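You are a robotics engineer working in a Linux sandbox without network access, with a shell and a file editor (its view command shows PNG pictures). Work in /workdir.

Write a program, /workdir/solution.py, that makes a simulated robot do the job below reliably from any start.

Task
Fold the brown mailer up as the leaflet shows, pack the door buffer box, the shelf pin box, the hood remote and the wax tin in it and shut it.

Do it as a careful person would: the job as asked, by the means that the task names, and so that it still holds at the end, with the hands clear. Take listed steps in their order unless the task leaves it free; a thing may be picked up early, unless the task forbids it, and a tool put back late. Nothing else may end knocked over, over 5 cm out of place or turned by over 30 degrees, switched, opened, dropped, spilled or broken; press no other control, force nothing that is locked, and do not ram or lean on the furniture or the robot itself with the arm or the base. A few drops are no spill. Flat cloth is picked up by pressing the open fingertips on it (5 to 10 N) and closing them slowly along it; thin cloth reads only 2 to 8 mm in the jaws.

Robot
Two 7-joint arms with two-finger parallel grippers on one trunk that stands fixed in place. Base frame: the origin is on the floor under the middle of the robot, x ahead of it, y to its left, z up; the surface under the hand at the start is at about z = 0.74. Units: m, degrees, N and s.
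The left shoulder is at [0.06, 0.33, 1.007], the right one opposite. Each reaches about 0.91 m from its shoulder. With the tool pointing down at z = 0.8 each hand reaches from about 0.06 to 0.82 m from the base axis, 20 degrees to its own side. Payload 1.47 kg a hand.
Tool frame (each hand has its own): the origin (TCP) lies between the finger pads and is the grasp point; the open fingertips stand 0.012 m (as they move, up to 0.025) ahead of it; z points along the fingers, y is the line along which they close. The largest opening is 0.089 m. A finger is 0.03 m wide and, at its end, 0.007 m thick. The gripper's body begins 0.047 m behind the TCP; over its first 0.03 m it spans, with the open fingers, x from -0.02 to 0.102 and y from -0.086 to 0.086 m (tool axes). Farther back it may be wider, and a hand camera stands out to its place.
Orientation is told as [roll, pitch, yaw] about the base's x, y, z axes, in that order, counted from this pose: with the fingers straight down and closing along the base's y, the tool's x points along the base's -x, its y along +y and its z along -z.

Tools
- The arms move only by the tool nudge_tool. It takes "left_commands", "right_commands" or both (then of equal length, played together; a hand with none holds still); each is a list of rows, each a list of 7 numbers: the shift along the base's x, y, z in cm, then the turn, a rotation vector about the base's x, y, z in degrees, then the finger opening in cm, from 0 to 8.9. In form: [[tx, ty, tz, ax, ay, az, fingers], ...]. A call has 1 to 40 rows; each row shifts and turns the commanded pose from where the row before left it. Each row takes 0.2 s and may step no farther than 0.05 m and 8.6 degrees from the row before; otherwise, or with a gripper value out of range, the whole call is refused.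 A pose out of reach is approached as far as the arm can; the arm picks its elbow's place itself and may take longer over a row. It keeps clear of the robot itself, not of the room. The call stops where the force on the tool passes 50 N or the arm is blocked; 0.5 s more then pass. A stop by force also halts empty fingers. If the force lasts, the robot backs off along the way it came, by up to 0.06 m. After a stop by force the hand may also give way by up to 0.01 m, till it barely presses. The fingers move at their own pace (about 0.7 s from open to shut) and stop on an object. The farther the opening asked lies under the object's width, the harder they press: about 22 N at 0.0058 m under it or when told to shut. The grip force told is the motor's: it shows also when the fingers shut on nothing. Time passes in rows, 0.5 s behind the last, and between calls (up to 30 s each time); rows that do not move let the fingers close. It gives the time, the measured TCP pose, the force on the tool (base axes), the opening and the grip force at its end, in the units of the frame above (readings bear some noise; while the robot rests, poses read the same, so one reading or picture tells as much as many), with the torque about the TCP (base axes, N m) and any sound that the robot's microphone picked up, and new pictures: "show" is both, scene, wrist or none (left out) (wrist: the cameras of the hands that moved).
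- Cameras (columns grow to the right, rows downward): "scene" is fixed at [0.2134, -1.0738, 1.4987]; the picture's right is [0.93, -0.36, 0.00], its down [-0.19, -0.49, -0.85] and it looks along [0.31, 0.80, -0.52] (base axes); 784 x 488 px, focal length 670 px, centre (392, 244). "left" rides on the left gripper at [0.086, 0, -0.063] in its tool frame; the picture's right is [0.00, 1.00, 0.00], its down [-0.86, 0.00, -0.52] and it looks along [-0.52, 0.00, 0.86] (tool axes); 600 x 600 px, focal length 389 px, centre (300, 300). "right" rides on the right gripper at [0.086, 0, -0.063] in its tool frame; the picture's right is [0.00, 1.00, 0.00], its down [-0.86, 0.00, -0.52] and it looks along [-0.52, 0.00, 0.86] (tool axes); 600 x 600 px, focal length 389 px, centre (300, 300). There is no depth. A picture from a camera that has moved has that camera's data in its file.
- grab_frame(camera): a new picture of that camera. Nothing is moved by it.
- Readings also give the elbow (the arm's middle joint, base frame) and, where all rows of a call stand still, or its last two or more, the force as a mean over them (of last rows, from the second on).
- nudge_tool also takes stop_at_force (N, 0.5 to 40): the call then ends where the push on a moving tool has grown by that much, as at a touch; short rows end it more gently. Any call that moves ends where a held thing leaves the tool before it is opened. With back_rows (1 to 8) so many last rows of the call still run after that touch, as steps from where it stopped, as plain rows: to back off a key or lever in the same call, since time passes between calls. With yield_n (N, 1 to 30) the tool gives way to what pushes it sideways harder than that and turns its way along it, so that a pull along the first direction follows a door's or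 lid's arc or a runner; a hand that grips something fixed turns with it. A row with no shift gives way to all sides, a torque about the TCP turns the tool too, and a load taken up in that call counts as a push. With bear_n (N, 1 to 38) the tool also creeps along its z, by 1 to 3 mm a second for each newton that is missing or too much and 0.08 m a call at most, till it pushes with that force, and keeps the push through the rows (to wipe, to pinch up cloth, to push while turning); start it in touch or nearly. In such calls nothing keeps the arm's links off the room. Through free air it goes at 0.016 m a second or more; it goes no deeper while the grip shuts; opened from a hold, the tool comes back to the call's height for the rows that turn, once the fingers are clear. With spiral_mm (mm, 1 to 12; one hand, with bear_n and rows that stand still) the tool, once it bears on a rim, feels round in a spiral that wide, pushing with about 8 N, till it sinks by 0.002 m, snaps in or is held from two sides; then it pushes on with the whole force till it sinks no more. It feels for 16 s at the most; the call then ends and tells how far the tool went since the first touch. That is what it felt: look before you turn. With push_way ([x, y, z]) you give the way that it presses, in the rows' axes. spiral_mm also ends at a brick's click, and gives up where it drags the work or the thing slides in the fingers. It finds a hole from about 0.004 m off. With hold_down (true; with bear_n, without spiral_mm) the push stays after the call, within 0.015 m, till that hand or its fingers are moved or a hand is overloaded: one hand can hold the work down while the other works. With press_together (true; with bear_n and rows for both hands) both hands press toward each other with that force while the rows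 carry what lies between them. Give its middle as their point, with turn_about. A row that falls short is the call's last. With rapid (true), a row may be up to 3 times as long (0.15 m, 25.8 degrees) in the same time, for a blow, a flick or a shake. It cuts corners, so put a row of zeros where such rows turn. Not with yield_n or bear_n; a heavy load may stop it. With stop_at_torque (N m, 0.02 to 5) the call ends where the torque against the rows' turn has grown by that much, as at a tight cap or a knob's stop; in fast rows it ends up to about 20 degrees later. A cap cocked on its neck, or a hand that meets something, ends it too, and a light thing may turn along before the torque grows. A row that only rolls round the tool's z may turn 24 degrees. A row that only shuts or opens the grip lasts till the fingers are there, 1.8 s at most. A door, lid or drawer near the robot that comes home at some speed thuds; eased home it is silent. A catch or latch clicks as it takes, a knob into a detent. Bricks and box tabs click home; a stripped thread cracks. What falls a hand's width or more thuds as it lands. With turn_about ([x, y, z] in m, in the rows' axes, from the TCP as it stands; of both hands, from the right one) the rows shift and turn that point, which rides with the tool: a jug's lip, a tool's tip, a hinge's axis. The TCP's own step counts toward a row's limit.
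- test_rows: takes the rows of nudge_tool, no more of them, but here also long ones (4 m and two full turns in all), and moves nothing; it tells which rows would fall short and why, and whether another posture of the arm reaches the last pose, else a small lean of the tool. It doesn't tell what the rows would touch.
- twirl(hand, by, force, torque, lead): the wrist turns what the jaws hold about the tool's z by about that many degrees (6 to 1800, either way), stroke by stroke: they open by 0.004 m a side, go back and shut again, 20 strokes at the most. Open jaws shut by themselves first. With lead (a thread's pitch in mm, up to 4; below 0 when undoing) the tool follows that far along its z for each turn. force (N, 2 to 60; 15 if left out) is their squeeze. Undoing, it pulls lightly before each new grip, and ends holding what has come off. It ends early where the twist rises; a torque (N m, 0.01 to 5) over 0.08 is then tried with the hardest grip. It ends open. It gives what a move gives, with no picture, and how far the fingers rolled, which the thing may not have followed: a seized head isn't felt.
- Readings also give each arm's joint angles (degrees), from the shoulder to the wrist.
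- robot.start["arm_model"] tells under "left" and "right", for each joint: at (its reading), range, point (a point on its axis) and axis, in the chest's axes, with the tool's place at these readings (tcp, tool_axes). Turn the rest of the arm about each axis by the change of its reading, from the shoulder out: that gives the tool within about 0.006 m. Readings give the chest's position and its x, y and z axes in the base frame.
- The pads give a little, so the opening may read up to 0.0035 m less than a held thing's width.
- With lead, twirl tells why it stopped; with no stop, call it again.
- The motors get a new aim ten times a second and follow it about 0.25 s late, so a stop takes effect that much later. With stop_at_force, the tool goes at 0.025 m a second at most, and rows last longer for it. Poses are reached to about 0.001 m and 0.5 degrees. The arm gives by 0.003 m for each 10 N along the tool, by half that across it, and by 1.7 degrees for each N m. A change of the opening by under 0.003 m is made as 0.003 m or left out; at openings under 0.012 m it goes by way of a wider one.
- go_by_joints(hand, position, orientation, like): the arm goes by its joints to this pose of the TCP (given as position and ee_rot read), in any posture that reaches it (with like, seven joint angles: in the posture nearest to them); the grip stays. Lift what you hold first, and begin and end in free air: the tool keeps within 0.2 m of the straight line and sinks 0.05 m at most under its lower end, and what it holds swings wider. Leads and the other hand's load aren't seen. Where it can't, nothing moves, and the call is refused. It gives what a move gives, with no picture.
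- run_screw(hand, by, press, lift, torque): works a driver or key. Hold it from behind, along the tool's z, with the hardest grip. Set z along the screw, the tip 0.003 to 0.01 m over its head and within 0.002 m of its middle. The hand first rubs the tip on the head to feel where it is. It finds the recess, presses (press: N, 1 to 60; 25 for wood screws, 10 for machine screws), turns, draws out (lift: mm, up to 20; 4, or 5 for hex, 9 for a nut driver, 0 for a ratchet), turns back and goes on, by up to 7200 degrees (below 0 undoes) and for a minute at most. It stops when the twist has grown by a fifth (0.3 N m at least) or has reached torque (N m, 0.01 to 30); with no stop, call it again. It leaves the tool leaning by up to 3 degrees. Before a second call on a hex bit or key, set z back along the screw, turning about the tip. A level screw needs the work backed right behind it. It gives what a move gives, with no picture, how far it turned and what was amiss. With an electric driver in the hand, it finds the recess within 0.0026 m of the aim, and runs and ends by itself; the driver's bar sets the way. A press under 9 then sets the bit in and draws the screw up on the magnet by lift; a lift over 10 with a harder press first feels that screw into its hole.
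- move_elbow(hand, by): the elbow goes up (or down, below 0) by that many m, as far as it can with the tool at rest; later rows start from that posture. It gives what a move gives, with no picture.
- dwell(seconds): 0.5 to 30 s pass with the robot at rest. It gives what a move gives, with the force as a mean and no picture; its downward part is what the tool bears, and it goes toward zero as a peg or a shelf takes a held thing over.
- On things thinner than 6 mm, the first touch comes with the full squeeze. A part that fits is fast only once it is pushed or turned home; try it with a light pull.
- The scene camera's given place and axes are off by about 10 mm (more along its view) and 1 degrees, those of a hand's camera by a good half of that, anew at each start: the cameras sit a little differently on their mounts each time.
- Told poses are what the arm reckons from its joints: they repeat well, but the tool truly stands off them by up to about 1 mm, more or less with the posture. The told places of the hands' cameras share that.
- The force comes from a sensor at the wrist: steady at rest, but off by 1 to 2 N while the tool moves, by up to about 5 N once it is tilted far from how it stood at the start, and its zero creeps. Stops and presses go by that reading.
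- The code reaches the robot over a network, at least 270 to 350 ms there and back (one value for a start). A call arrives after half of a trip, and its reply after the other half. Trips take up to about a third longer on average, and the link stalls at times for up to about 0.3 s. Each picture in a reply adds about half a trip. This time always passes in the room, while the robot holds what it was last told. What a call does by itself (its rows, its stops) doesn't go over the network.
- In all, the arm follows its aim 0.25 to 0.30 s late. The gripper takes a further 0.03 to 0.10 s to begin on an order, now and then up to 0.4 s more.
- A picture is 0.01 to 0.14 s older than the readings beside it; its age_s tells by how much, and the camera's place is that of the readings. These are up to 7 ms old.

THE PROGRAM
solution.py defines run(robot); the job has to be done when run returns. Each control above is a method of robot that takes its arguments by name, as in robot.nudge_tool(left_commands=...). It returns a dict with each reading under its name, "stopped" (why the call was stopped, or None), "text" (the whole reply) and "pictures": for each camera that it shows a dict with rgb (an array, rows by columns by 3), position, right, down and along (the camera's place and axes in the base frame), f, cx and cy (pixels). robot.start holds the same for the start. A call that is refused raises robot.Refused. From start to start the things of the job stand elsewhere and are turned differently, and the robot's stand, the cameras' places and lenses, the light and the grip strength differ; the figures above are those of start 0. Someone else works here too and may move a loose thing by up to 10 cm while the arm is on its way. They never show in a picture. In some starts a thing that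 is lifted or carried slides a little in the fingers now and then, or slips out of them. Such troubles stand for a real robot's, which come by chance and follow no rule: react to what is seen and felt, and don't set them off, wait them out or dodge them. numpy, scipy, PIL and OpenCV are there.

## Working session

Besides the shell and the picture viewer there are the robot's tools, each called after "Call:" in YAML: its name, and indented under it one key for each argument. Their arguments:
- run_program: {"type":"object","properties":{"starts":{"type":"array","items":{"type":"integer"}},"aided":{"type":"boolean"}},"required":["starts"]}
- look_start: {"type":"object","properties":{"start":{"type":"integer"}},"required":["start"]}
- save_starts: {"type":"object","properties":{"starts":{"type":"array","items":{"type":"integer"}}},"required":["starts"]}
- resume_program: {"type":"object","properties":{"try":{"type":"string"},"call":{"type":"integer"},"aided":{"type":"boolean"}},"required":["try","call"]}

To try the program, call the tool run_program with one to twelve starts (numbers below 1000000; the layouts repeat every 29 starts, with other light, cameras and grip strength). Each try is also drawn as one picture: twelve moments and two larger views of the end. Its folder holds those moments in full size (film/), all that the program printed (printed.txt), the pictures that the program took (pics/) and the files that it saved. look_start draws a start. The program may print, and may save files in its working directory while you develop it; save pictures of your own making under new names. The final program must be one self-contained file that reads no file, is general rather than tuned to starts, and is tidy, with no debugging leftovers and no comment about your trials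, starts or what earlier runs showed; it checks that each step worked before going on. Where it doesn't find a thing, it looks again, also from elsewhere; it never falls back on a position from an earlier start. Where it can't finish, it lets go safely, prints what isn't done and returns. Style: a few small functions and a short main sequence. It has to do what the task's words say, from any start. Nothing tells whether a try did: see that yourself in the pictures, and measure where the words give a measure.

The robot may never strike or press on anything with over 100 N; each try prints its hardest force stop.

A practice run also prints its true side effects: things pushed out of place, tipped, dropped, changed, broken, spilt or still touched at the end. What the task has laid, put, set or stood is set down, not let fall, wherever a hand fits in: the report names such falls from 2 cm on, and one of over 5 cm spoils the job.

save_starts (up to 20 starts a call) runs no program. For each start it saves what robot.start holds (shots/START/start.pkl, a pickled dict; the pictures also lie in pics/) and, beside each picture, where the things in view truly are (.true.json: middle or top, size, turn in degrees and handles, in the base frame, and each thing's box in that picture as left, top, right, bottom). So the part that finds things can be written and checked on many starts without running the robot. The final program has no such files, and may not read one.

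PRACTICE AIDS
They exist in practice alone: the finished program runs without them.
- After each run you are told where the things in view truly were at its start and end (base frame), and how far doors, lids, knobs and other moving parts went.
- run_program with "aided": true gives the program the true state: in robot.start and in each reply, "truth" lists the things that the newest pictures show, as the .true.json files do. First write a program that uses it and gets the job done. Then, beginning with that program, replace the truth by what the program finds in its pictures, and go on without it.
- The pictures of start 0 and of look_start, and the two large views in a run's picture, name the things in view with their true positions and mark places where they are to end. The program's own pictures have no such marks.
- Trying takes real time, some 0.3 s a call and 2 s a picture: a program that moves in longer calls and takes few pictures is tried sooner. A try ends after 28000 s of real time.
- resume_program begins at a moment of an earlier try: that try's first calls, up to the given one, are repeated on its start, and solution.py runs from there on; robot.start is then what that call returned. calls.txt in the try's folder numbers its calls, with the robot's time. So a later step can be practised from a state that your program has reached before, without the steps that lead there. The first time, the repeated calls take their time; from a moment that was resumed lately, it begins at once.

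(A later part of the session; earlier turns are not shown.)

```bash
cd /workdir; cat src/a_geo.py src/b_see.py
```

```text
"""Fold the roll-end mailer, pack the four things in it and shut it.

Lengths are in mm and angles in degrees. A hand or a side is +1 (left) or -1 (right).
The mailer's own axes are u (toward the lid), v (to its left) and z (up from the table),
with the origin under the middle of its floor.
"""
import cv2
import numpy as np
from scipy.spatial.transform import Rotation

LEFT, RIGHT = 1, -1
BOTH = (LEFT, RIGHT)
NAME = {LEFT: 'left', RIGHT: 'right'}
TABLE = 740.0
UP = np.array([0.0, 0.0, 1.0])
TOOL_DOWN = np.diag([-1.0, 1.0, -1.0])
ramp = np.interp


class Failed(Exception):
    """A step did not work and cannot be made good."""


# ---------------------------------------------------------------- geometry

def sin(a):
    return np.sin(np.radians(a))


def cos(a):
    return np.cos(np.radians(a))


def wrap(a, low=-180):
    return (a - low) % 360 + low


def vec(*parts):
    return np.array(parts, float)


def level(azimuth):
    return vec(cos(azimuth), sin(azimuth), 0)


def azimuth_of(d):
    return np.degrees(np.arctan2(d[1], d[0]))


def rot(axis, angle):
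    axis = np.asarray(axis, float)
    return Rotation.from_rotvec(axis / np.linalg.norm(axis) * angle, degrees=True).as_matrix()


def turn_of(matrix):
    return Rotation.from_matrix(matrix).as_rotvec(degrees=True)


def span(a, b, step):
    return np.linspace(a, b, int(abs(b - a) / step) + 2)


def attitude(camera, lean=0, toward=0):
    """Fingers down, the hand's camera at an azimuth, its body leaning toward another."""
    return rot(level(toward + 90), lean) @ rot(UP, camera - 180) @ TOOL_DOWN


def leaning(camera, lean):
    """The same with the lean as a level vector."""
    return attitude(camera, np.linalg.norm(lean), azimuth_of(lean))


def tip_length(width):
    """How far the fingertips stand ahead of the TCP at this opening."""
    return np.sqrt(55 ** 2 - (width / 2 - 9) ** 2) - 29.9


class Frame:
    """A place and turn on the table."""

    def __init__(self, x, y, yaw):
        self.x, self.y, self.yaw = x, y, yaw
        self.origin, self.axes = vec(x, y, TABLE), rot(UP, yaw)

    def world(self, p):
        return self.origin + np.asarray(p, float) @ self.axes.T

    def local(self, p):
        return (p - self.origin) @ self.axes

    def pose(self, p, axes, width=0, finger=None):
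        """(TCP, axes, opening) with the middle of the fingertips at p, or the lowest corner
        of the pad that lies in the direction `finger`."""
        tip = vec(0, 0, tip_length(width))
        if finger is not None:
            tip[0] = -15 * np.clip(axes[2, 0] / 0.15, -1, 1)
            tip[1] = width / 2 * np.sign(axes[:, 1] @ finger)
        return self.world(p - axes @ tip), self.axes @ axes, width


BASE = Frame(0, 0, 0)


# ---------------------------------------------------------------- the things

def mailer_panels():
    """name: (parent, point on its crease, direction away from the crease, outline when flat)"""
    def both_sides(half):
        return half + [(u, -v) for u, v in half[::-1]]

    panels = {
        'floor': (None, (0, 0), (1, 0), both_sides([(-59, 98.3), (59, 98.3)])),
        'front': ('floor', (-59, 0), (-1, 0),
                  both_sides([(-110, 0), (-113, 8), (-121, 11), (-121, 95), (-59, 95)])),
        'back': ('floor', (59, 0), (1, 0), both_sides([(59, 95), (122, 95)])),
        'lid': ('back', (122, 0), (1, 0), both_sides([(122, 87), (237, 87)])),
        'tuck': ('lid', (237, 0), (1, 0), both_sides([(237, 82.5), (275, 82.5), (289, 77), (295, 62)])),
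    }
    ear = [(61, 95), (119, 95), (117, 125), (104, 149.5), (61, 149.5)]
    wing = [(124, 86.5), (128, 106), (139, 124), (156, 137), (175, 141.5), (213, 141.5), (231, 86.5)]
    for s in BOTH:
        for name, parent, outline in (
                ('front ear', 'front', [(-u, v) for u, v in ear]), ('back ear', 'back', ear),
                ('wing', 'lid', wing),
                ('outer', 'floor', [(-60, 98.3), (60, 98.3), (60, 161.4), (-60, 161.4)]),
                ('top', ('outer', s), [(-57, 161.4), (57, 161.4), (57, 168.1), (-57, 168.1)]),
                ('inner', ('top', s), [(-56.5, 168.1), (56.5, 168.1), (53.5, 229.5), (-53.5, 229.5)])):
            panels[name, s] = (parent, (0, s * outline[0][1]), (0, s), [(u, s * v) for u, v in outline])
    return panels


PANELS = mailer_panels()


class Slab:
    """An upright prism, with points along the rims of its two faces."""

    def __init__(self, outline, height):
        outline = np.array(outline, float)
        if cv2.contourArea(outline.astype('f4'), oriented=True) < 0:
            outline = outline[::-1]
        self.corners = np.array([[[*p, z] for p in outline] for z in (0, height)])
        points, outward = [], []
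        for a, b in zip(outline, np.roll(outline, -1, 0)):
            count = max(int(np.linalg.norm(b - a) / 4), 1)
            for k in (np.arange(count) + 0.5) / count:
                points += [[*(a + (b - a) * k), z] for z in (0, height)]
                outward += 2 * [vec(b[1] - a[1], a[0] - b[0], 0) / np.linalg.norm(b - a)]
        self.points, self.outward = np.array(points), np.array(outward)


class Mailer:
    """The mailer's place and the angles of its creases."""
    slabs = {name: Slab(panel[3], 3) for name, panel in PANELS.items()}
    tint = 'brown'

    def __init__(self, frame, folds=()):
        self.frame, self.folds = frame, {**dict.fromkeys(PANELS, 0.0), **dict(folds)}

    def parts(self):
        """(slab, axes, origin) of each panel in the base frame."""
        placed = {None: (self.frame.axes, self.frame.origin)}
        for name, (parent, crease, away, _) in PANELS.items():
            axes, origin = placed[parent]
            crease, fold = vec(*crease, 1.5), rot((away[1], -away[0], 0), self.folds[name])
            placed[name] = axes @ fold, origin + axes @ (crease - fold @ crease)
        return [(self.slabs[name], *placed[name]) for name in PANELS]


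# ---------------------------------------------------------------- seeing

FINGERS_IN_VIEW = np.array([[(0, 430), (90, 372), (165, 372), (165, 475), (95, 600), (0, 600)],
                            [(600, 430), (510, 372), (435, 372), (435, 475), (505, 600), (600, 600)]])


class Camera:
    """What has been learnt about a hand camera: the error of its told mounting and its colour cast."""

    def __init__(self):
        self.error = np.zeros(7)
        self.gain = None


class View:
    """A hand camera's picture, taken with open fingers."""

    def __init__(self, picture, camera):
        self.camera = camera
        self.place = np.array(picture['position']) * 1000
        self.axes = np.array([picture['right'], picture['down'], picture['along']], float)
        self.focal, self.centre = picture['f'], vec(picture['cx'], picture['cy']) - 0.5
        self.clear = np.ones(picture['rgb'].shape[:2], np.uint8)
        cv2.fillPoly(self.clear, FINGERS_IN_VIEW, 0)
        rgb = cv2.GaussianBlur(picture['rgb'].astype('f4'), (0, 0), 0.8)
        if camera.gain is None:
            camera.gain = self.grey_balance(rgb)
        r, g, b = np.moveaxis(rgb * camera.gain, 2, 0)
        total = r + g + b + 40
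        self.tints = {'brown': (r - b) / total, 'red': (r - 2 * g + b + (r - b) / 2) / total,
                      'blue': (b - r) / total, 'white': np.log(total), 'black': -np.log(total)}

    def grey_balance(self, rgb):
        """Channel gains that make the table grey."""
        grid = np.mgrid[480:800:8, -450:450:8].reshape(2, -1).T
        at = self.project(BASE.world(np.c_[grid, 0 * grid[:, 0]]))
        colours = sample(rgb, at[sample(self.clear, at) > 0])
        colours = colours[colours.sum(1) > 0.5 * np.median(colours.sum(1))]
        warmth = (colours[:, 0] - colours[:, 2]) / colours.sum(1)
        grey = np.median(colours[warmth < np.percentile(warmth, 10) + 0.06], 0)
        return (grey.mean() / grey).astype('f4')

    def project(self, points, error=None):
        error = self.camera.error if error is None else error
        p = (points - self.place) @ self.axes.T - error[:3]
        p = p @ Rotation.from_rotvec(error[3:6], degrees=True).as_matrix()
        return self.centre + self.focal * (1 + error[6] / 100) * p[..., :2] / np.maximum(p[..., 2:], 10)

    def shape_of(self, thing):
        """The mask of the thing as it would look from here."""
        mask = np.zeros_like(self.clear)
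        for slab, axes, origin in thing.parts():
            faces = np.rint(self.project(slab.corners @ axes.T + origin) * 16).astype('i4')
            sides = np.stack([faces[0], faces[1], np.roll(faces[1], 1, 0), np.roll(faces[0], 1, 0)], 1)
            for polygon in (*faces, *sides):
                cv2.fillPoly(mask, [polygon], 1, shift=4)
        return mask

    def from_above(self, image, chart, z):
        """The image redrawn on the chart, for what lies at this height."""
        return sample(image, self.project(chart.points + UP * z))


def sample(image, at):
    """The image's values at these (column, row) places; 0 outside of it."""
    shape = at.shape[:-1]
    grid = at.reshape(-1, shape[-1] if len(shape) > 1 else 1, 2).astype('f4')
    return cv2.remap(image, grid, None, cv2.INTER_LINEAR).reshape(shape + image.shape[2:])


class Chart:
    """A raster on the table with x along its columns and y along its rows."""

    def __init__(self, low, high, step):
        self.low, self.step = vec(*low), step
        y, x = np.mgrid[low[1]:high[1]:step, low[0]:high[0]:step]
        self.points = BASE.world(np.dstack([x, y, 0 * x]))

    def cells(self, points):
        return (np.asarray(points)[..., :2] - self.low) / self.step

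    def footprint(self, thing):
        mask = np.zeros(self.points.shape[:2], np.uint8)
        for slab, axes, origin in thing.parts():
            cv2.fillPoly(mask, [np.rint(self.cells(slab.corners[0] @ axes.T + origin)).astype('i4')], 1)
        return mask


DESK = Chart((200, -760), (1080, 760), 4)
CARD_TINT = 0.115


def rim_points(thing):
    parts = thing.parts()
    return (np.vstack([slab.points @ axes.T + origin for slab, axes, origin in parts]),
            np.vstack([slab.outward @ axes.T for slab, axes, _ in parts]))


def find_rim(view, thing, reach):
    """Where the picture shows the thing's outline, within `reach` pixels of where it is expected:
    the rim points' numbers, their normals, the places found along those, and the share found."""
    points, outward = rim_points(thing)
    at = view.project(points)
    along = view.project(points + np.vstack([np.cross(axes[:, 2], slab.outward @ axes.T)
                                             for slab, axes, _ in thing.parts()])) - at
    normal = along[:, ::-1] * (1, -1) / (np.linalg.norm(along, axis=1)[:, None] + 1e-9)
    mask = view.shape_of(thing)
    covered = lambda d: sample(mask, at + d * normal) > 0
    normal[covered(2.5)] *= -1
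    keep = ~covered(1.6) & ~covered(4) & ~covered(0.6 * reach) & covered(-3)
    for d in (-reach - 3, 0, reach + 3):
        keep &= sample(view.clear, at + d * normal) > 0
    index = np.flatnonzero(keep)
    if not len(index):
        return index, normal[index], np.zeros(0), 0
    offsets = np.arange(-reach - 2.5, reach + 2.6, 0.5)
    line = sample(view.tints[thing.tint], at[index, None] + offsets[:, None] * normal[index, None])
    step = (line[:, :-10] + line[:, 2:-8] + line[:, 4:-6] - line[:, 6:-4] - line[:, 8:-2] - line[:, 10:]) / 3
    best = np.argmax(step * np.exp(-0.5 * (offsets[5:-5] / reach) ** 2), 1).clip(1, step.shape[1] - 2)
    a, b, c = (step[np.arange(len(index)), best + k] for k in (-1, 0, 1))
    found = offsets[5:-5][best] + 0.25 * (a - c) / np.minimum(a - 2 * b + c, -1e-9)
    good = (b > 0.045) & (b >= a) & (b >= c)
    index = index[good]
    return index, normal[index], np.sum(at[index] * normal[index], 1) + found[good], len(good)


def fit(views, make, start, spread, reaches=(20, 12, 7, 4, 3), calibrate=False):
    """Adjust the numbers from which `make` builds a thing till its outline matches the pictures,
    and with `calibrate` the cameras' errors too. Gives the numbers and the share of the outline seen."""
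    cameras = list(dict.fromkeys(view.camera for view in views)) if calibrate else []
    count = len(start)
    x = np.concatenate([start] + [camera.error for camera in cameras])
    prior = np.concatenate([start] + [np.zeros(7)] * len(cameras))
    spread = np.concatenate([spread] + [(5, 5, 5, 0.6, 0.6, 0.6, 1)] * len(cameras))

    def misses(x, rims):
        errors = {camera: x[count + 7 * i:][:7] for i, camera in enumerate(cameras)}
        points = rim_points(make(x[:count]))[0]
        return np.concatenate([np.sum(view.project(points[index], errors.get(view.camera)) * normal, 1) - found
                               for view, (index, normal, found, _) in zip(views, rims)])

    for reach in reaches:
        rims = [find_rim(view, make(x[:count]), reach) for view in views]
        miss = misses(x, rims)
        slope = np.array([(misses(x + 0.01 * d, rims) - miss) / 0.01 for d in np.eye(len(x))]).T
        change = np.zeros(len(x))
        for scale in (reach / 2, reach / 3, reach / 4, reach / 4):
            weighted = slope.T / (1 + ((miss + slope @ change) / scale) ** 2) ** 2 / 9
            change = -np.linalg.solve(weighted @ slope + np.diag(spread ** -2.0),
                                      weighted @ miss + (x - prior) / spread ** 2)
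        x = x + change
        for i, camera in enumerate(cameras):
            camera.error = x[count + 7 * i:][:7]
    fit.last = rims, misses(x, rims)
    return x[:count], np.sum(abs(misses(x, rims)) < 2) / max(sum(rim[3] for rim in rims), 1)


def search_mailer(views, folds):
    """The mailer's rough place anywhere on the table, from the card that lies flat."""
    votes = sum(view.from_above(view.clear * np.where(view.tints['brown'] > CARD_TINT, 1, -1).astype('f4'),
                                DESK, 3) for view in views).clip(-1, 1)
    stamp = Chart((-320, -320), (321, 321), DESK.step)
    votes = np.pad(votes, len(stamp.points) // 2)
    best = -np.inf, None
    for yaw in range(-180, 180, 4):
        inside = stamp.footprint(Mailer(Frame(0, 0, yaw), folds)).astype('f4')
        score = cv2.matchTemplate(votes, 2 * inside - cv2.dilate(inside, np.ones((11, 11))), cv2.TM_CCORR)
        if score.max() > best[0]:
            best = score.max(), Frame(*DESK.points[np.unravel_index(score.argmax(), score.shape)][:2], yaw)
    return Mailer(best[1], folds)


def fit_mailer(views, mailer, loose=(), **options):
    """The mailer moved, and its loose creases turned, to match the pictures; and how well it does."""
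    def make(x):
        return Mailer(Frame(*x[:3]), {**mailer.folds, **dict(zip(loose, x[3:]))})

    f = mailer.frame
    x, seen = fit(views, make, [f.x, f.y, f.yaw] + [mailer.folds[name] for name in loose],
                  [30, 30, 10] + [10] * len(loose), **options)
    return make(x), seen
```

```bash
cd /workdir; cat dev/lib.py dev/steps.py
```

```text
import numpy as np, cv2, json, pickle
from scipy.spatial.transform import Rotation as Rot
np.set_printoptions(precision=1, suppress=True, linewidth=200)
R0 = np.diag([-1.0, 1.0, -1.0])
L, R_ = 1, -1
NAME = {1: 'left', -1: 'right'}
TABLE = 740.0
def sin(a): return np.sin(np.radians(a))
def cos(a): return np.cos(np.radians(a))
def rot(axis, deg):
    a = np.asarray({'x':(1,0,0),'y':(0,1,0),'z':(0,0,1)}[axis] if isinstance(axis,str) else axis, float)
    return Rot.from_rotvec(a/np.linalg.norm(a)*np.radians(deg)).as_matrix()
def ee(r): return Rot.from_euler('xyz', r, degrees=True).as_matrix() @ R0
def rpy(R): return Rot.from_matrix(R @ R0).as_euler('xyz', degrees=True).tolist()
def rv(R): return np.degrees(Rot.from_matrix(R).as_rotvec())
def tiplen(w): return np.sqrt(55**2-(w/2-9)**2)-29.9
def att(cam, lean=0, toward=0):
    """tool attitude: camera at azimuth cam, body leaning by lean toward azimuth toward"""
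    return rot((-sin(toward), cos(toward), 0), lean) @ rot('z', cam-180) @ R0
class Frame:
    def __init__(s, x, y, yaw, z=TABLE): s.o=np.array([x,y,z],float); s.yaw=yaw; s.R=rot('z',yaw)
    def P(s, p): return s.o+s.R@np.asarray(p,float)
    def inv(s, p): return s.R.T@(np.asarray(p)-s.o)
    def pose(s, p, A, w=0, finger=None):
        """TCP pose that puts the fingertips' middle (or the pad edge of the finger lying in direction `finger`) at p"""
        off=np.array([0,0,tiplen(w)])
        if finger is not None:
            off[1]=w/2*np.sign(A[:,1]@np.asarray(finger,float)); off[0]=-15*np.clip(A[2,0]/0.15,-1,1)
        return s.P(np.asarray(p,float)-A@off), s.R@A, w
    def __repr__(s): return f'F({s.o[0]:.1f},{s.o[1]:.1f},{s.yaw:.1f})'
class Bot:
    def __init__(s, robot):
        s.r = robot; s.last = robot.start; s.cmd = {}; s.truth=robot.start.get('truth')
        for h in (1,-1): s.cmd[h] = [*s.meas(h), min(s.width(h),89)]
    def get(s,h,k): return np.array(s.last[NAME[h]+'_'+k])
    def meas(s, h): return s.get(h,'position')*1000, ee(s.get(h,'ee_rot'))
    def width(s,h): return float(s.get(h,'width'))*1000
    def force(s,h): return s.get(h,'contact_force')
    def tip(s,h):
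        p,R=s.meas(h); return p+R[:,2]*tiplen(s.width(h))
    def sync(s, h): s.cmd[h][:2] = s.meas(h)
    def shifted(s,h,d,w=None): return s.cmd[h][0]+np.asarray(d,float), s.cmd[h][1], s.cmd[h][2] if w is None else w
    def dense(s, h, way, step, turn):
        p,R,w = s.cmd[h]; out=[]
        for q,Q,v in way:
            q = p if q is None else np.asarray(q,float); Q = R if Q is None else Q; v = w if v is None else v
            r = rv(Q@R.T); n = max(1,int(np.ceil(max(np.linalg.norm(q-p)/step, np.linalg.norm(r)/turn)-1e-6)))
            for i in range(1,n+1):
                out.append((p+(q-p)*i/n, Rot.from_rotvec(np.radians(r)*i/n).as_matrix()@R, w+(v-w)*i/n))
            p,R,w=q,Q,v
        return out
    def go(s, ways, step=35, turn=7.0, quiet=False, **kw):
        D = {h:s.dense(h,w,step,turn) for h,w in ways.items()}
        n = max(map(len,D.values()))
        for h in D: D[h] += [D[h][-1]]*(n-len(D[h]))
        for i in range(0,n,40):
            args={}
            for h in D:
                rows=[]; p,R,w = s.cmd[h]
                for q,Q,v in D[h][i:i+40]:
                    rows.append([*((q-p)/10).tolist(), *rv(Q@R.T).tolist(), float(np.clip(v/10,0,8.9))]); p,R,w=q,Q,v
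                s.cmd[h]=[p,R,w]; args[NAME[h]+'_commands']=rows
            s.last = s.r.nudge_tool(**args, **kw)
            s.extra(kw)
            for h in D:
                p,R=s.meas(h); e=np.linalg.norm(p-s.cmd[h][0]); a=np.linalg.norm(rv(R@s.cmd[h][1].T))
                if (e>5+np.linalg.norm(s.force(h)) or a>4) and not s.last['stopped'] and 'bear_n' not in kw and not quiet: print('OFF',NAME[h],round(e,1),round(a,1),s.get(h,'joint angles')); s.sync(h)
            if s.last['stopped'] or 'bear_n' in kw or 'yield_n' in kw:
                for h in D: s.sync(h)
            if s.last['stopped']: break
        return s.last
    def mv(s,h,*way,**kw): return s.go({h:list(way)},**kw)
    def extra(s,kw={}):
        for l in s.last['text'].split('\n'):
            if l and not l.startswith(('t:','left_','right_','chest','pictures')) and 'joints allow' not in l and 'changed by as much' not in l: print('  >',l[:220])
    def jump(s,h,pose,like=None):
        kw={} if like is None else dict(like=list(map(float,like)))
        if abs(s.cmd[h][2]-pose[2])>1: s.mv(h,(None,None,pose[2]))
        s.last=s.r.go_by_joints(hand=NAME[h],position=(pose[0]/1000).tolist(),orientation=rpy(pose[1]),**kw); s.extra(); s.sync(h)
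    def rep(s,F,tag='',hands=(1,-1),q=False):
        print(tag,*[f"|{NAME[h][0]} {F.inv(s.tip(h))} F{F.R.T@s.force(h)} w{s.width(h):.0f}"+(f" q{s.get(h,'joint angles').round().astype(int)}" if q else '') for h in hands])
    def pic(s,cam):
        r=s.r.grab_frame(camera=NAME.get(cam,cam)); s.truth=r.get('truth'); ('heard' in r['text']) and print(r['text']); return r['pictures'][NAME.get(cam,cam)]
    def ang(s,cams=('scene',),tag='',only=None):
        T={}
        for c in cams: s.pic(c); T.update(things(s.truth))
        a={''.join(w[0] for w in k.split())+('i' if k.endswith('wing') else ''):round(t['now']) for k,t in T.items() if 'now' in t}
        m=T.get('brown mailer')
        for k,t in T.items():
            if k.endswith(' ear') and m and k.split()[1][0]+'w' not in a:
                ax=np.array(t['axis']); ax=ax*np.sign(ax[2]+1e-9); a[k.split()[1][0]+'w']=round(np.degrees(np.arctan2(ax[2],(tframe(T).R.T@ax)[0]*(1 if 'back' in k else -1)))) if ax[2]>.1 else 0
        print(tag,' '.join(f'{k}={v}' for k,v in sorted(a.items()) if (v and not only) or (only and k in only)), m and (tframe(T),m['tilt'],m['centre'][2])); s.T=T; return a
def things(tr):
    if isinstance(tr,dict) and 'things' not in tr: return tr
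    tr = tr['things'] if isinstance(tr,dict) else tr
    return {t['name'].replace('brown mailer ',''):t for t in tr}
def tframe(tr):
    T=things(tr); m=T['brown mailer']; yaw=m['yaw']+90
    for a,b_ in (('left inner wall','right inner wall'),('left outer wall','right outer wall')):
        if a in T and b_ in T and abs(T['left outer wall']['now'] if 'left outer wall' in T else 0)<999:
            d=np.array(T[a]['pivot'])-np.array(T[b_]['pivot']); yaw=np.degrees(np.arctan2(d[1],d[0]))-90; break
    return Frame(m['centre'][0]*1000,m['centre'][1]*1000,(yaw+180)%360-180)
SHOULDER = lambda h: np.array([60.0, 330.0*h, 1007.0])
def like(j7): return [45, 25, -20, 115, 15, 40, j7]
def touch(b, h, F, p, A, w=0, finger=None):
    """lower the hand from 8 mm over p till it touches; gives the height of the touch"""
    p=np.asarray(p,float)
    b.mv(h, F.pose(p+[0,0,6],A,w,finger))
    b.mv(h, F.pose(p-[0,0,8],A,w,finger), step=1.5, stop_at_force=2.5)
    return F.inv(b.tip(h))[2]
def bear(b, hands, force):
    ways={}
    for h in hands:
        out=(b.cmd[h][0]-SHOULDER(h))*[1,1,0]; out/=np.linalg.norm(out)
        ways[h]=[b.shifted(h,-0.33*force*out*k) for k in (0,0.2,0.5,0.75,0.9,1,1,1,1,1)]
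    b.go(ways,bear_n=force,hold_down=True,push_way=[0,0,-1])
    b.held={**getattr(b,'held',{}),**{h:force for h in hands}}
def hold(b,h,F,p,A,w,force):
    touch(b,h,F,p,A,w); bear(b,(h,),force)
def unhold(b,hands,up=40):
    goal={h:(b.meas(h)[0]+[0,0,up],None,b.cmd[h][2]) for h in hands}
    ways={}
    for h in hands:
        out=(b.cmd[h][0]-SHOULDER(h))*[1,1,0]; out/=np.linalg.norm(out); f=max(b.force(h)[2],0)
        ways[h]=[b.shifted(h,(0.33*f*out+UP*f/1.5)*k) for k in (0.25,0.5,0.75,1,1)]
    b.go(ways,quiet=True); b.rep(Frame(0,0,0),'eased',hands)
    for h in hands: b.sync(h)
    for i in range(3):
        b.go({h:[goal[h]] for h in hands},step=12)
        if not b.last['stopped'] and all(np.linalg.norm(b.meas(h)[0]-goal[h][0])<3 for h in hands): break
        print('  unhold again',[b.meas(h)[0]-goal[h][0] for h in hands])
        for h in hands: b.sync(h)
def drag(b,F,G):
    b.go({h:[F.pose((0,h*110,20),att(h*90))] for h in (1,-1)})
    for h in (1,-1): touch(b,h,F,(0,h*110,3),att(h*90))
    b.go({h:[(G.P(F.inv(b.cmd[h][0])),G.R@F.R.T@b.cmd[h][1],None)] for h in (1,-1)},step=5,bear_n=8); b.rep(G,'moved')
    unhold(b,(1,-1),60)
def azi(a): return np.array([cos(a),sin(a),0.0])
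I=np.interp
UP=np.array([0,0,1.0])
def leaning(cam,vec): return att(cam,np.linalg.norm(vec),np.degrees(np.arctan2(vec[1],vec[0])))
def catch(b,h,F,e,n,A,N):
    """pad against the card's edge e with outward normal n; gives the commanded pad point"""
    touch(b,h,F,e+7*n,A,60,n)
    z=max(b.meas(h)[0][2]-F.pose(e,A,60,n)[0][2]-1.5,-4)
    p=e-2*n+[0,0,z]
    b.mv(h,F.pose(e+7*n+[0,0,z],A,60,n))
    for i in range(5):
        b.mv(h,F.pose(p,A,60,n),step=1.5)
        f=F.R.T@b.force(h); got=f@n-0.6*f[2]
        if got>N-1: break
        p=p-n*np.clip((N-got)*0.8,2,5)
    print('catch',i,p-e,f,F.R.T@(b.meas(h)[0]-F.pose(e,A,60,n)[0]))
    return p
def pry(b,h,F,edge,r,o,n,A,N,stops,step=4):
    """lift a flat panel by friction on its cut edge"""
    e=np.array([*edge,0.0]); hinge=e-r*o; axis=np.cross(o,UP)
    p=catch(b,h,F,e,n,A,N); pre=(e-p)@n; a0=0
    for a1 in stops:
        way=[F.pose(hinge+rot(axis,a)@(r*o-pre*n)+UP*I(a,[0,20],[p[2],0.5]),A,60,n) for a in np.linspace(a0,a1,int((a1-a0)*r/57.3/step)+2)[1:]]
        b.mv(h,*way); f=rot(axis,-a1)@F.R.T@b.force(h); print(' pry',a1,round(pre,1),f)
        if f@n<1.5: return a0
        pre+=np.clip(0.7*(N-f@n),-2,3); a0=a1
    b.mv(h,F.pose(hinge+rot(axis,a1-4)@((r+10)*o),A,60,n),step=6)
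    return a1
def back_push(F,angs,gap=None):
    res=[]
    for a in angs:
        A=leaning(-90,[I(a,[15,35],[8,0]),-I(a,[60,130],[20,8])]); pre=I(a,[8,12,30,45],[0,3,3,0]) if gap is None else -gap; d=max(a,90); e=I(a,[8,25],[17,22])
        p=np.array([59+167*cos(a)-e*cos(d)-pre,-120,167*sin(a)-e*sin(d)+1.5])
        res.append(F.pose(p,A,76,(1,0,0)))
    return res
def against(F,p,n,A):
    """closed fingertips beside the card's mid-plane point p, just touching it from the side n"""
    return F.pose(p+n*(1.5+15*abs(A[:,0]@n)+7*abs(A[:,1]@n)),A)
def front_push(F,angs,v,gap=None):
    res=[]
    for a in angs:
        l=I(a,[20,120],[5,14]); A=leaning(-90,[-l,-I(a,[40,120],[0,12])])
        rad=np.array([-cos(a),0,sin(a)]); n=np.array([-sin(a),0,-cos(a)]); H=np.array([-59,v,1.5]); pre=I(a,[0,4,20,45],[0,1,1,0]) if gap is None else -gap
        if a<90-l: res.append(F.pose(H+62*rad+1.5*n+A[:,2]*I(a,[0,60],[10,13])+7*np.array([-cos(l),0,-sin(l)])+[pre,0,0],A))
        else: res.append(against(F,H+I(a,[78,130],[49,46])*rad,n,A))
    return res
def ear_push(F,s,end,angs,wall=78,gap=0):
    res=[]; K=[20,45,70,90,115,140,165]; W=rot('y',end*(90-wall))
    for a in angs:
        rad=W@np.array([-end*sin(a),s*cos(a),0]); n=np.array([end*cos(a),s*sin(a),0]); H=np.array([59*end,95*s,1.5])
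        if end>0:
            A=att(s*I(a,K,[0,30,60,85,90,90,90]),I(a,K,[45,42,36,24,16,16,22]),s*I(a,K,[90,112,120,125,150,180,180])); z=I(a,[20,70],[20,14])
            res.append(against(F,H+z*W[:,2]+40*rad+gap*n,W@n,A))
        else:
            p=H+I(a,[80,100],[56,18])*W[:,2]+I(a,[40,80,125,150],[38,34,34,38])*rad+(16.5+gap)*n
            res.append(F.pose((*p[:2],25),att(-s*max(a,0))))
    return res
def side_pose(F,s,inner,outer,z): return F.pose((-8,s*(98.3+(inner+outer)/2),z),att(180),outer-inner)
def side_push(F,s,angs,gap=0):
    """one finger leads the inner wall round by these angles, the other closes on the outer wall"""
    res=[]
    for a in angs:
        outer=I(a,[22,67,94,136],[0,14,45,90]); top=outer+I(a,[22,67,136,228],[0,10,8,90])
        crease=63.1*azi(outer)[:2]+6.7*azi(top)[:2]+[0,1.5]; r=60.4 if a<90 else I(a,[180,181,240],[44,37,44])
        d,z=crease+r*azi(a)[:2]+1.5*azi(a-90)[:2]
        d+=gap+(7 if a<=180 else 0); z-=16.4 if a<90 else 0
        res.append(side_pose(F,s,d,d+I(a,[120,180],[40,60]) if a<=180 else I(a,[180,195,220],[20,16,1.5]),z))
    return res
def span(a,b,d=6): return np.linspace(a,b,int(abs(b-a)/d)+2)
def raised(pose,dz): return pose[0]+UP*dz,pose[1],pose[2]
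def at_z(pose,z): return np.array([*pose[0][:2],TABLE+z]),pose[1],pose[2]
def flap_hold(b,h,F):
    A=att(h*90,12,h*90); b.mv(h,at_z(b.cmd[h],max(130,b.cmd[h][0][2]-TABLE)),at_z(F.pose((0,h*203,3),A,76),130)); hold(b,h,F,(0,h*203,6),A,76,24)
def ears(b,F,s,wb,wf):
    p0=ear_push(F,s,1,[-15],wb,8)[0]; p1=(p0[0]+F.R@[10,s*70,60],p0[1],0)
    b.mv(s,at_z(b.cmd[s],max(b.cmd[s][0][2]-TABLE,110)),at_z(p1,110),p1,p0); b.rep(F,'be0',(s,),q=True)
    b.mv(s,*ear_push(F,s,1,span(-15,162,5),wb)); b.rep(F,'be',(s,),q=True)
    b.mv(s,*ear_push(F,s,1,span(150,70,8),wb)); b.mv(s,b.shifted(s,(0,s*40,60)))
    p0=ear_push(F,s,-1,[0],wf,14)[0]
    b.mv(s,at_z(b.cmd[s],110),at_z(p0,110),p0); b.rep(F,'fe0',(s,),q=True)
    b.mv(s,*ear_push(F,s,-1,span(0,162,5),wf)); b.rep(F,'fe',(s,),q=True)
    b.mv(s,*ear_push(F,s,-1,span(150,70,8),wf)); b.mv(s,b.shifted(s,(0,s*20,90)));  b.ang((1,-1))
def ear_draw(b,h,F):
    A=att(h*90); b.mv(h,at_z(b.cmd[h],100),F.pose((0,h*100,90),A,80))
    z=touch(b,h,F,(0,h*100,68),A,80); print('ear top',z)
    way=[F.pose((0,h*I(t,[60,90],[100,97]),50.6*sin(t)+44*cos(t)-I(t,[60,70],[0.5,1.5])),A,2*(52+50.6*cos(t)-44*sin(t))) for t in span(63,87,3)]
    b.mv(h,*way); b.rep(F,'drawn',q=True)
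def flap_point(outer,top,wall,r):
    """(outward, up) of the point on the inner wall's back r from its crease; angles from the table"""
    return (63.1*azi(outer)+6.7*azi(top)+r*azi(wall)+1.5*azi(wall-90))[:2]+[0,1.5]
def shut_pose(F,s,d,z): return side_pose(F,s,d+7,d+7,z)
def side_raise(F,s,angs,gap=0):
    res=[]
    for a in angs:
        outer=I(a,[22,67,94,136],[0,14,45,92]); d,z=flap_point(outer,outer+I(a,[22,67],[0,10]),a,60.4 if a<90 else 44)
        res.append(shut_pose(F,s,d+gap,z-(16.4 if a<90 else 0)))
    return res
def astride(F,s,d,z,w,lean=0): return F.pose((-8,s*(98.3+d),z),att(180,lean,s*90),w,(0,-s,0))
def side_roll(F,s,angs):
    res=[]
    for a in angs:
        d,z=flap_point(90,I(a,[185,215],[155,180]),a,I(a,[185,215,245],[37,44,55])); res.append(astride(F,s,d,z,2-d,I(a,[185,215],[13,0])))
    return res
def roll_of(b,h,F):
    x=F.R.T@b.cmd[h][1][:,0]; return (-h*np.degrees(np.arctan2(x[1],x[0]))+145)%360-145
def park(b,F,cams,w=None):
    """hands up and out beside the box, then their cameras swung to these azimuths"""
    ways={}
    for h in cams:
        m=roll_of(b,h,F); z=max(b.cmd[h][0][2]-TABLE,130)
        ways[h]=[at_z(b.cmd[h],z),(F.P((-50,h*245,z)),F.R@att(-h*m),None),(F.P((-50,h*245,130)),None,w)]
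    b.go(ways)
    b.go({h:[(None,F.R@att(-h*m),None) for m in span(roll_of(b,h,F),(-h*c+145)%360-145,20)] for h,c in cams.items()},turn=22)
def pressed(b,h,pose,depth):
    out=(pose[0]-SHOULDER(h))*[1,1,0]; return pose[0]-UP*depth-0.45*depth*out/np.linalg.norm(out),pose[1],pose[2]
def fold_side(b,F,s,first):
    AH=att(-s*90,24,-s*90); n=azi(s*90); AP=att(180,6,s*90); H=(0,-s*35,6); k='rl'[s>0]; only=(k+'ow',k+'wt',k+'iw','fw','bw')
    park(b,F,{s:180,-s:-s*90})
    b.go({-s:[F.pose((*H[:2],110),AH,30),F.pose((*H[:2],30),AH,30)],s:[F.pose((0,s*240,100),AP,60,n),F.pose((0,s*240,40),AP,60,n)]})
    hold(b,-s,F,H,AH,30,24); b.rep(F,'held',q=True)
    a=pry(b,s,F,(0,s*228.5),63,n,n,AP,7.5,(15,30,45,62),3); b.ang((1,-1),only=only)
    if a<60: return False
    p0=side_raise(F,s,[22],10)[0]
    b.mv(s,at_z(p0,b.cmd[s][0][2]-TABLE),p0)
    b.mv(s,*side_raise(F,s,span(22,136,4)),step=12); b.rep(F,'raised',(s,)); b.ang((1,-1),only=only)
    b.mv(s,shut_pose(F,s,90,100),shut_pose(F,s,90,79)); unhold(b,(-s,),90)
    if first: ear_draw(b,-s,F)
    else: b.mv(-s,F.pose((0,-s*95,90),att(-s*90))); hold(b,-s,F,(0,-s*95,66),att(-s*90),0,10)
    b.mv(s,*[shut_pose(F,s,d,z) for d,z in ((-2,79),(-8,75),(-14,70),(-16,66))],step=5)
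    b.mv(s,pressed(b,s,shut_pose(F,s,-19,66),11),step=3); b.rep(F,'ironed'); b.ang((1,-1),only=only)
    b.mv(s,shut_pose(F,s,-15,65),step=6)
    b.mv(s,astride(F,s,-30,70,70),astride(F,s,-30,69,70,13),*side_roll(F,s,span(185,245,6)),step=6,turn=4); b.rep(F,245); b.ang((1,-1),only=only)
    b.mv(s,astride(F,s,-18,14.5,20),astride(F,s,-12,14.5,14),astride(F,s,-3,14.5,0),step=3); b.mv(s,(None,None,0)); b.rep(F,'squeezed'); b.ang((1,-1),only=only)
    b.mv(s,(None,None,24)); b.mv(s,b.shifted(s,(0,0,70)),shut_pose(F,s,-10,80),shut_pose(F,s,-10,67))
    b.mv(s,pressed(b,s,shut_pose(F,s,-10,66),18),step=4); b.rep(F,'pressed'); b.mv(s,shut_pose(F,s,-10,68),shut_pose(F,s,-10,110),step=8)
    unhold(b,(-s,),50); b.ang((1,-1))
```

```bash
cd /workdir; cat dev/pack.py dev/lid.py dev/mk.sh dev/tv.py dev/e.py
```

```text
W0=Frame(0,0,0)
ITEMS={'door buffer box':(-1,44,(-5,-26),180,(0,-30)),'hood remote':(-1,36,(-5,26),180,(0,34)),'shelf pin box':(1,40,(-2,4),90,(35,0)),'wax tin':(1,48,(-20,4),180,None)}
def wrap(a,lo=-180): return (a-lo)%360+lo
def swing(b,h,pts,cam,w=None):
    """through these TCP points, the camera going round the free way"""
    m0,m1=roll_of(b,h,W0),wrap(-h*cam,-145); P=np.array([b.cmd[h][0],*pts]); s=np.r_[0,np.cumsum(np.linalg.norm(np.diff(P,axis=0),axis=1)+1e-3)]; s/=s[-1]
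    return [(np.array([I(k,s,P[:,i]) for i in range(3)]),att(-h*(m0+(m1-m0)*k)),w) for k in np.unique(np.r_[s,np.linspace(0,1,int(abs(m1-m0)/90)+2)])[1:]]
def pack(b,F,name,c,yaw):
    h,w,(u,v),cam,push=ITEMS[name]; tz=8 if cam==90 else 4; gate=F.P((-50,h*270,130))
    for i in range(2):
        m=wrap(-h*yaw,-145); m=min((x for x in (m-180,m,m+180) if -60<x<185),key=lambda x:abs(x-100))
        b.mv(h,*swing(b,h,[gate]*(1-i)+[W0.P((*c,110-50*i))],-h*m,89),turn=8.4); b.pic(h); t=things(b.truth)[name]; c=np.array(t['centre'][:2])*1000
    A=att(-h*m); G=W0.pose((*c,tz),A,w)
    b.mv(h,(G[0]+UP*35,A,None),(G[0],A,w+30)); b.mv(h,(None,None,w-6)); b.rep(W0,'grip',(h,),q=True)
    b.mv(h,b.shifted(h,(0,0,110)))
    A=att(cam); G=F.pose((u,v,tz+3),A,w)
    b.mv(h,*swing(b,h,[gate,F.P((-50,h*120,130)),G[0]+F.R@[-15,0,100]],cam+F.yaw),turn=8.4); b.rep(F,'over',(h,),q=True)
    b.mv(h,(G[0]+UP*70,G[1],None),(G[0]+UP*8,G[1],None))
    b.mv(h,(G[0]-UP*2,G[1],None),step=3,stop_at_force=3); b.rep(F,'down',(h,))
    b.mv(h,(None,None,w+5)); b.mv(h,b.shifted(h,(0,0,30)))
    if push is not None:
        d=np.array([*push,0.0]); n=d/np.linalg.norm(d); p=np.array([u,v,8.0])-n*(w/2+12)
        if cam==90: A=att(cam,4,180)
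        b.mv(h,F.pose(p-6*n+[0,0,28],A)); b.mv(h,F.pose(p-6*n,A),step=10); b.rep(F,'beside',(h,)); b.mv(h,F.pose(p+d,A),step=10); b.rep(F,'pushed',(h,))
        b.mv(h,F.pose(p+d-8*n,A))
    b.mv(h,b.shifted(h,(-8,0,50)),b.shifted(h,(-25,0,110)))
    b.pic(h); t=things(b.truth); print(name,[(k[0],F.inv(np.array(t[k]['centre'])*1000),t[k]['yaw'],t[k]['tilt']) for k in ITEMS if k in t]); b.ang((h,),only=('fw','l'))
def wing_push(F,s,angs,gap=0):
    res=[]; K=[0,90,130,165]
    for a in angs:
        W=rot('y',I(a,[0,15,90,160],[0,-8,0,7])); rad=W@np.array([-sin(a),s*cos(a),0]); n=W@np.array([cos(a),s*sin(a),0])
        A=leaning(180,[I(a,K,[0,0,-8,-18]),s*I(a,K,[24,25,22,8])])
        res.append(against(F,np.array([59,s*86.5,64.5])+55*W[:,2]+40*rad+gap*n,n,A))
    return res
def lid_point(lid,tuck,r,out=0):
    """point of the tuck flap r from its crease (of the lid, below 0), out off its middle; angles from upright"""
    way=lambda a:np.array([-sin(a),0,cos(a)]); a=lid+(tuck if r>0 else 0)
    return np.array([59,0,64.5])+115*way(lid)+r*way(a)+out*way(a-90)
def tuck_twist(F,h,angs,up=0,w=6):
    return [F.pose(lid_point(0,a,26+up)+[0,h*60,0],rot("y",-a)@att(-h*90,4,h*90),w) for a in angs]
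def between(F,h,a,c):
    d=c-a; return F.pose((a+c)/2+[0,h*45,0],att(h*90,np.degrees(np.arctan2(d[2],d[0])),180),np.linalg.norm(d))
def tuck_bend(F,h,angs,up=0):
    res=[]
    for t in angs:
        a=lid_point(0,t,I(t,[80,100],[36,41]),I(t,[55,90],[5,1.5]))+[0,0,up]; res.append(between(F,h,a,np.array([63,0,a[2]])))
    return res
def lid_lead(F,h,angs):
    K=[0,30,60,68]
    return [between(F,h,lid_point(l,I(l,K,[117,117,116,114]),I(l,K,[41,37,35,33]),1.5),lid_point(l,0,-I(l,K,[18,35,44,46]),1.5)) for l in angs]
def lid_push(F,h,angs):
    return [between(F,h,lid_point(l,0,-46,1.5)-[68,0,0],lid_point(l,0,-46,1.5)) for l in angs]
def rim_hold(b,h,F,force):
    A=att(h*90,10,h*90); p=np.array([-28,h*106,67])
    b.mv(h,F.pose(p+[-20,h*40,60],A,36),F.pose(p+[0,0,15],A,36))
    print('rim',touch(b,h,F,p,A,36)); b.mv(h,b.shifted(h,F.R@[0,-h*2,-2])); bear(b,(h,),force)
def wing(b,F,s):
    only=('l','rlwi','llwi','fw')
    p0=wing_push(F,s,[0],14)[0]
    b.mv(s,(p0[0]+F.R@[-60,s*90,30],p0[1],0),(p0[0]+F.R@[5,s*70,15],p0[1],0),p0); b.rep(F,'w0',q=True)
    a0=0
    for a in (160,):
        b.mv(s,*wing_push(F,s,span(a0,a,5)),step=12); b.rep(F,a); a0=a
    b.mv(s,*wing_push(F,s,span(152,75,8))); b.mv(s,b.shifted(s,(-20,s*60,20))); b.ang((1,-1),only=only)
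def shut(b,F,h):
    only=('l','tf','llwi','rlwi')
    park(b,F,{h:-h*90},24); p0=tuck_twist(F,h,[0],45,24)[0]
    b.mv(h,at_z(b.cmd[h],290),p0,*tuck_twist(F,h,[0],0,24)); b.mv(h,(None,None,6)); b.rep(F,'fork',q=True); a0=0
    for a in (30,75,105):
        b.mv(h,*tuck_twist(F,h,span(a0,a,5))); b.rep(F,a,(h,),q=True); b.ang((1,-1),only=only); a0=a
    b.mv(h,*tuck_twist(F,h,span(100,55,6))); b.mv(h,*tuck_twist(F,h,[55],0,20),*tuck_twist(F,h,[55],55,20)); b.ang((1,-1),only=only)
    p0=tuck_bend(F,h,[55],25)[0]
    b.mv(h,(F.P((-40,h*120,290)),att(-h*90),None),*swing(b,h,[F.P((-40,h*120,290))],h*90)[:0])
    b.mv(h,*swing(b,h,[p0[0]+UP*20],h*90,p0[2]),p0,turn=8.4); b.rep(F,'above',q=True)
    b.mv(h,*tuck_bend(F,h,span(55,117,5)),step=10); b.rep(F,'bent'); b.ang((1,-1),only=only); a0=0
    for a in (15,35,55,68):
        b.mv(h,*lid_lead(F,h,span(a0,a,3))); b.rep(F,a); b.ang((1,-1),only=only); a0=a
    b.mv(h,*lid_push(F,h,[68]),step=5,turn=4); b.rep(F,'let go'); b.ang((1,-1),only=only)
    b.mv(h,*lid_push(F,h,span(68,90,3))); b.rep(F,90); b.ang((1,-1),only=only)
    b.mv(h,pressed(b,h,b.cmd[h],5),step=3); b.rep(F,'pressed'); b.ang((1,-1),only=only)
    b.mv(h,b.shifted(h,(0,0,10)),b.shifted(h,(0,0,70)),step=10); b.ang((1,-1),only=only)
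#!/bin/bash
cd /workdir; cat dev/lib.py "$@" > solution.py
import pickle,glob,sys,time,numpy as np
np.set_printoptions(precision=2,suppress=True,linewidth=200)
for f in sorted(glob.glob('/workdir/src/[ab]_*.py')): exec(open(f).read())
def truth_frame(T):
    m=T['brown mailer']; yaw=m['yaw']+90
    return Frame(m['centre'][0]*1000,m['centre'][1]*1000,wrap(yaw))
def load(s):
    V=pickle.load(open(glob.glob(f'/workdir/runs/*_start{s}/views.pkl')[0],'rb')); C={h:Camera() for h in BOTH}
    T={}
    for v in V: T.update(v['truth'])
    return [View(v['pic'],C[v['h']]) for v in V],C,T,V
if __name__=='__main__':
  for s in (29,62,95,192,228,260):
    views,C,T,V=load(s); t=time.time(); m=search_mailer(views,{}); t1=time.time()
    m2,seen=fit_mailer(views,m,calibrate=True,reaches=(24,16,10,6,4,3,3)); G=truth_frame(T); f=m2.frame
    print(s,vec(m.frame.x-G.x,m.frame.y-G.y,wrap(m.frame.yaw-G.yaw)),vec(f.x-G.x,f.y-G.y,wrap(f.yaw-G.yaw)),round(seen,2),round(np.median(abs(fit.last[1])),2),C[1].error,C[-1].error,round(t1-t,1),round(time.time()-t1,1))
    print('    single',[vec(q.x-f.x,q.y-f.y,q.yaw-f.yaw) for q in [fit_mailer([v],m2)[0].frame for v in views]])
def run(robot):
    b=Bot(robot); out=[]
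    for p,cam,lean in (((385,230,420),165,12),((620,170,290),0,0),((560,114,317),-90,0)):
        ways={}
        for h in (1,-1):
            ways[h]=swing(b,h,[W0.P((p[0],h*p[1],p[2]))],-h*cam,89); q,A,w=ways[h][-1]; ways[h][-1]=(q,att(-h*cam,lean,-h*cam),w)
        b.go(ways,turn=8.4); b.rep(W0,cam,q=True)
        for h in (1,-1):
            P=b.pic(h); out.append(dict(h=h,pic=P,tool=b.meas(h),w=b.width(h),truth=things(b.truth)))
    pickle.dump(out,open('views.pkl','wb'))
```

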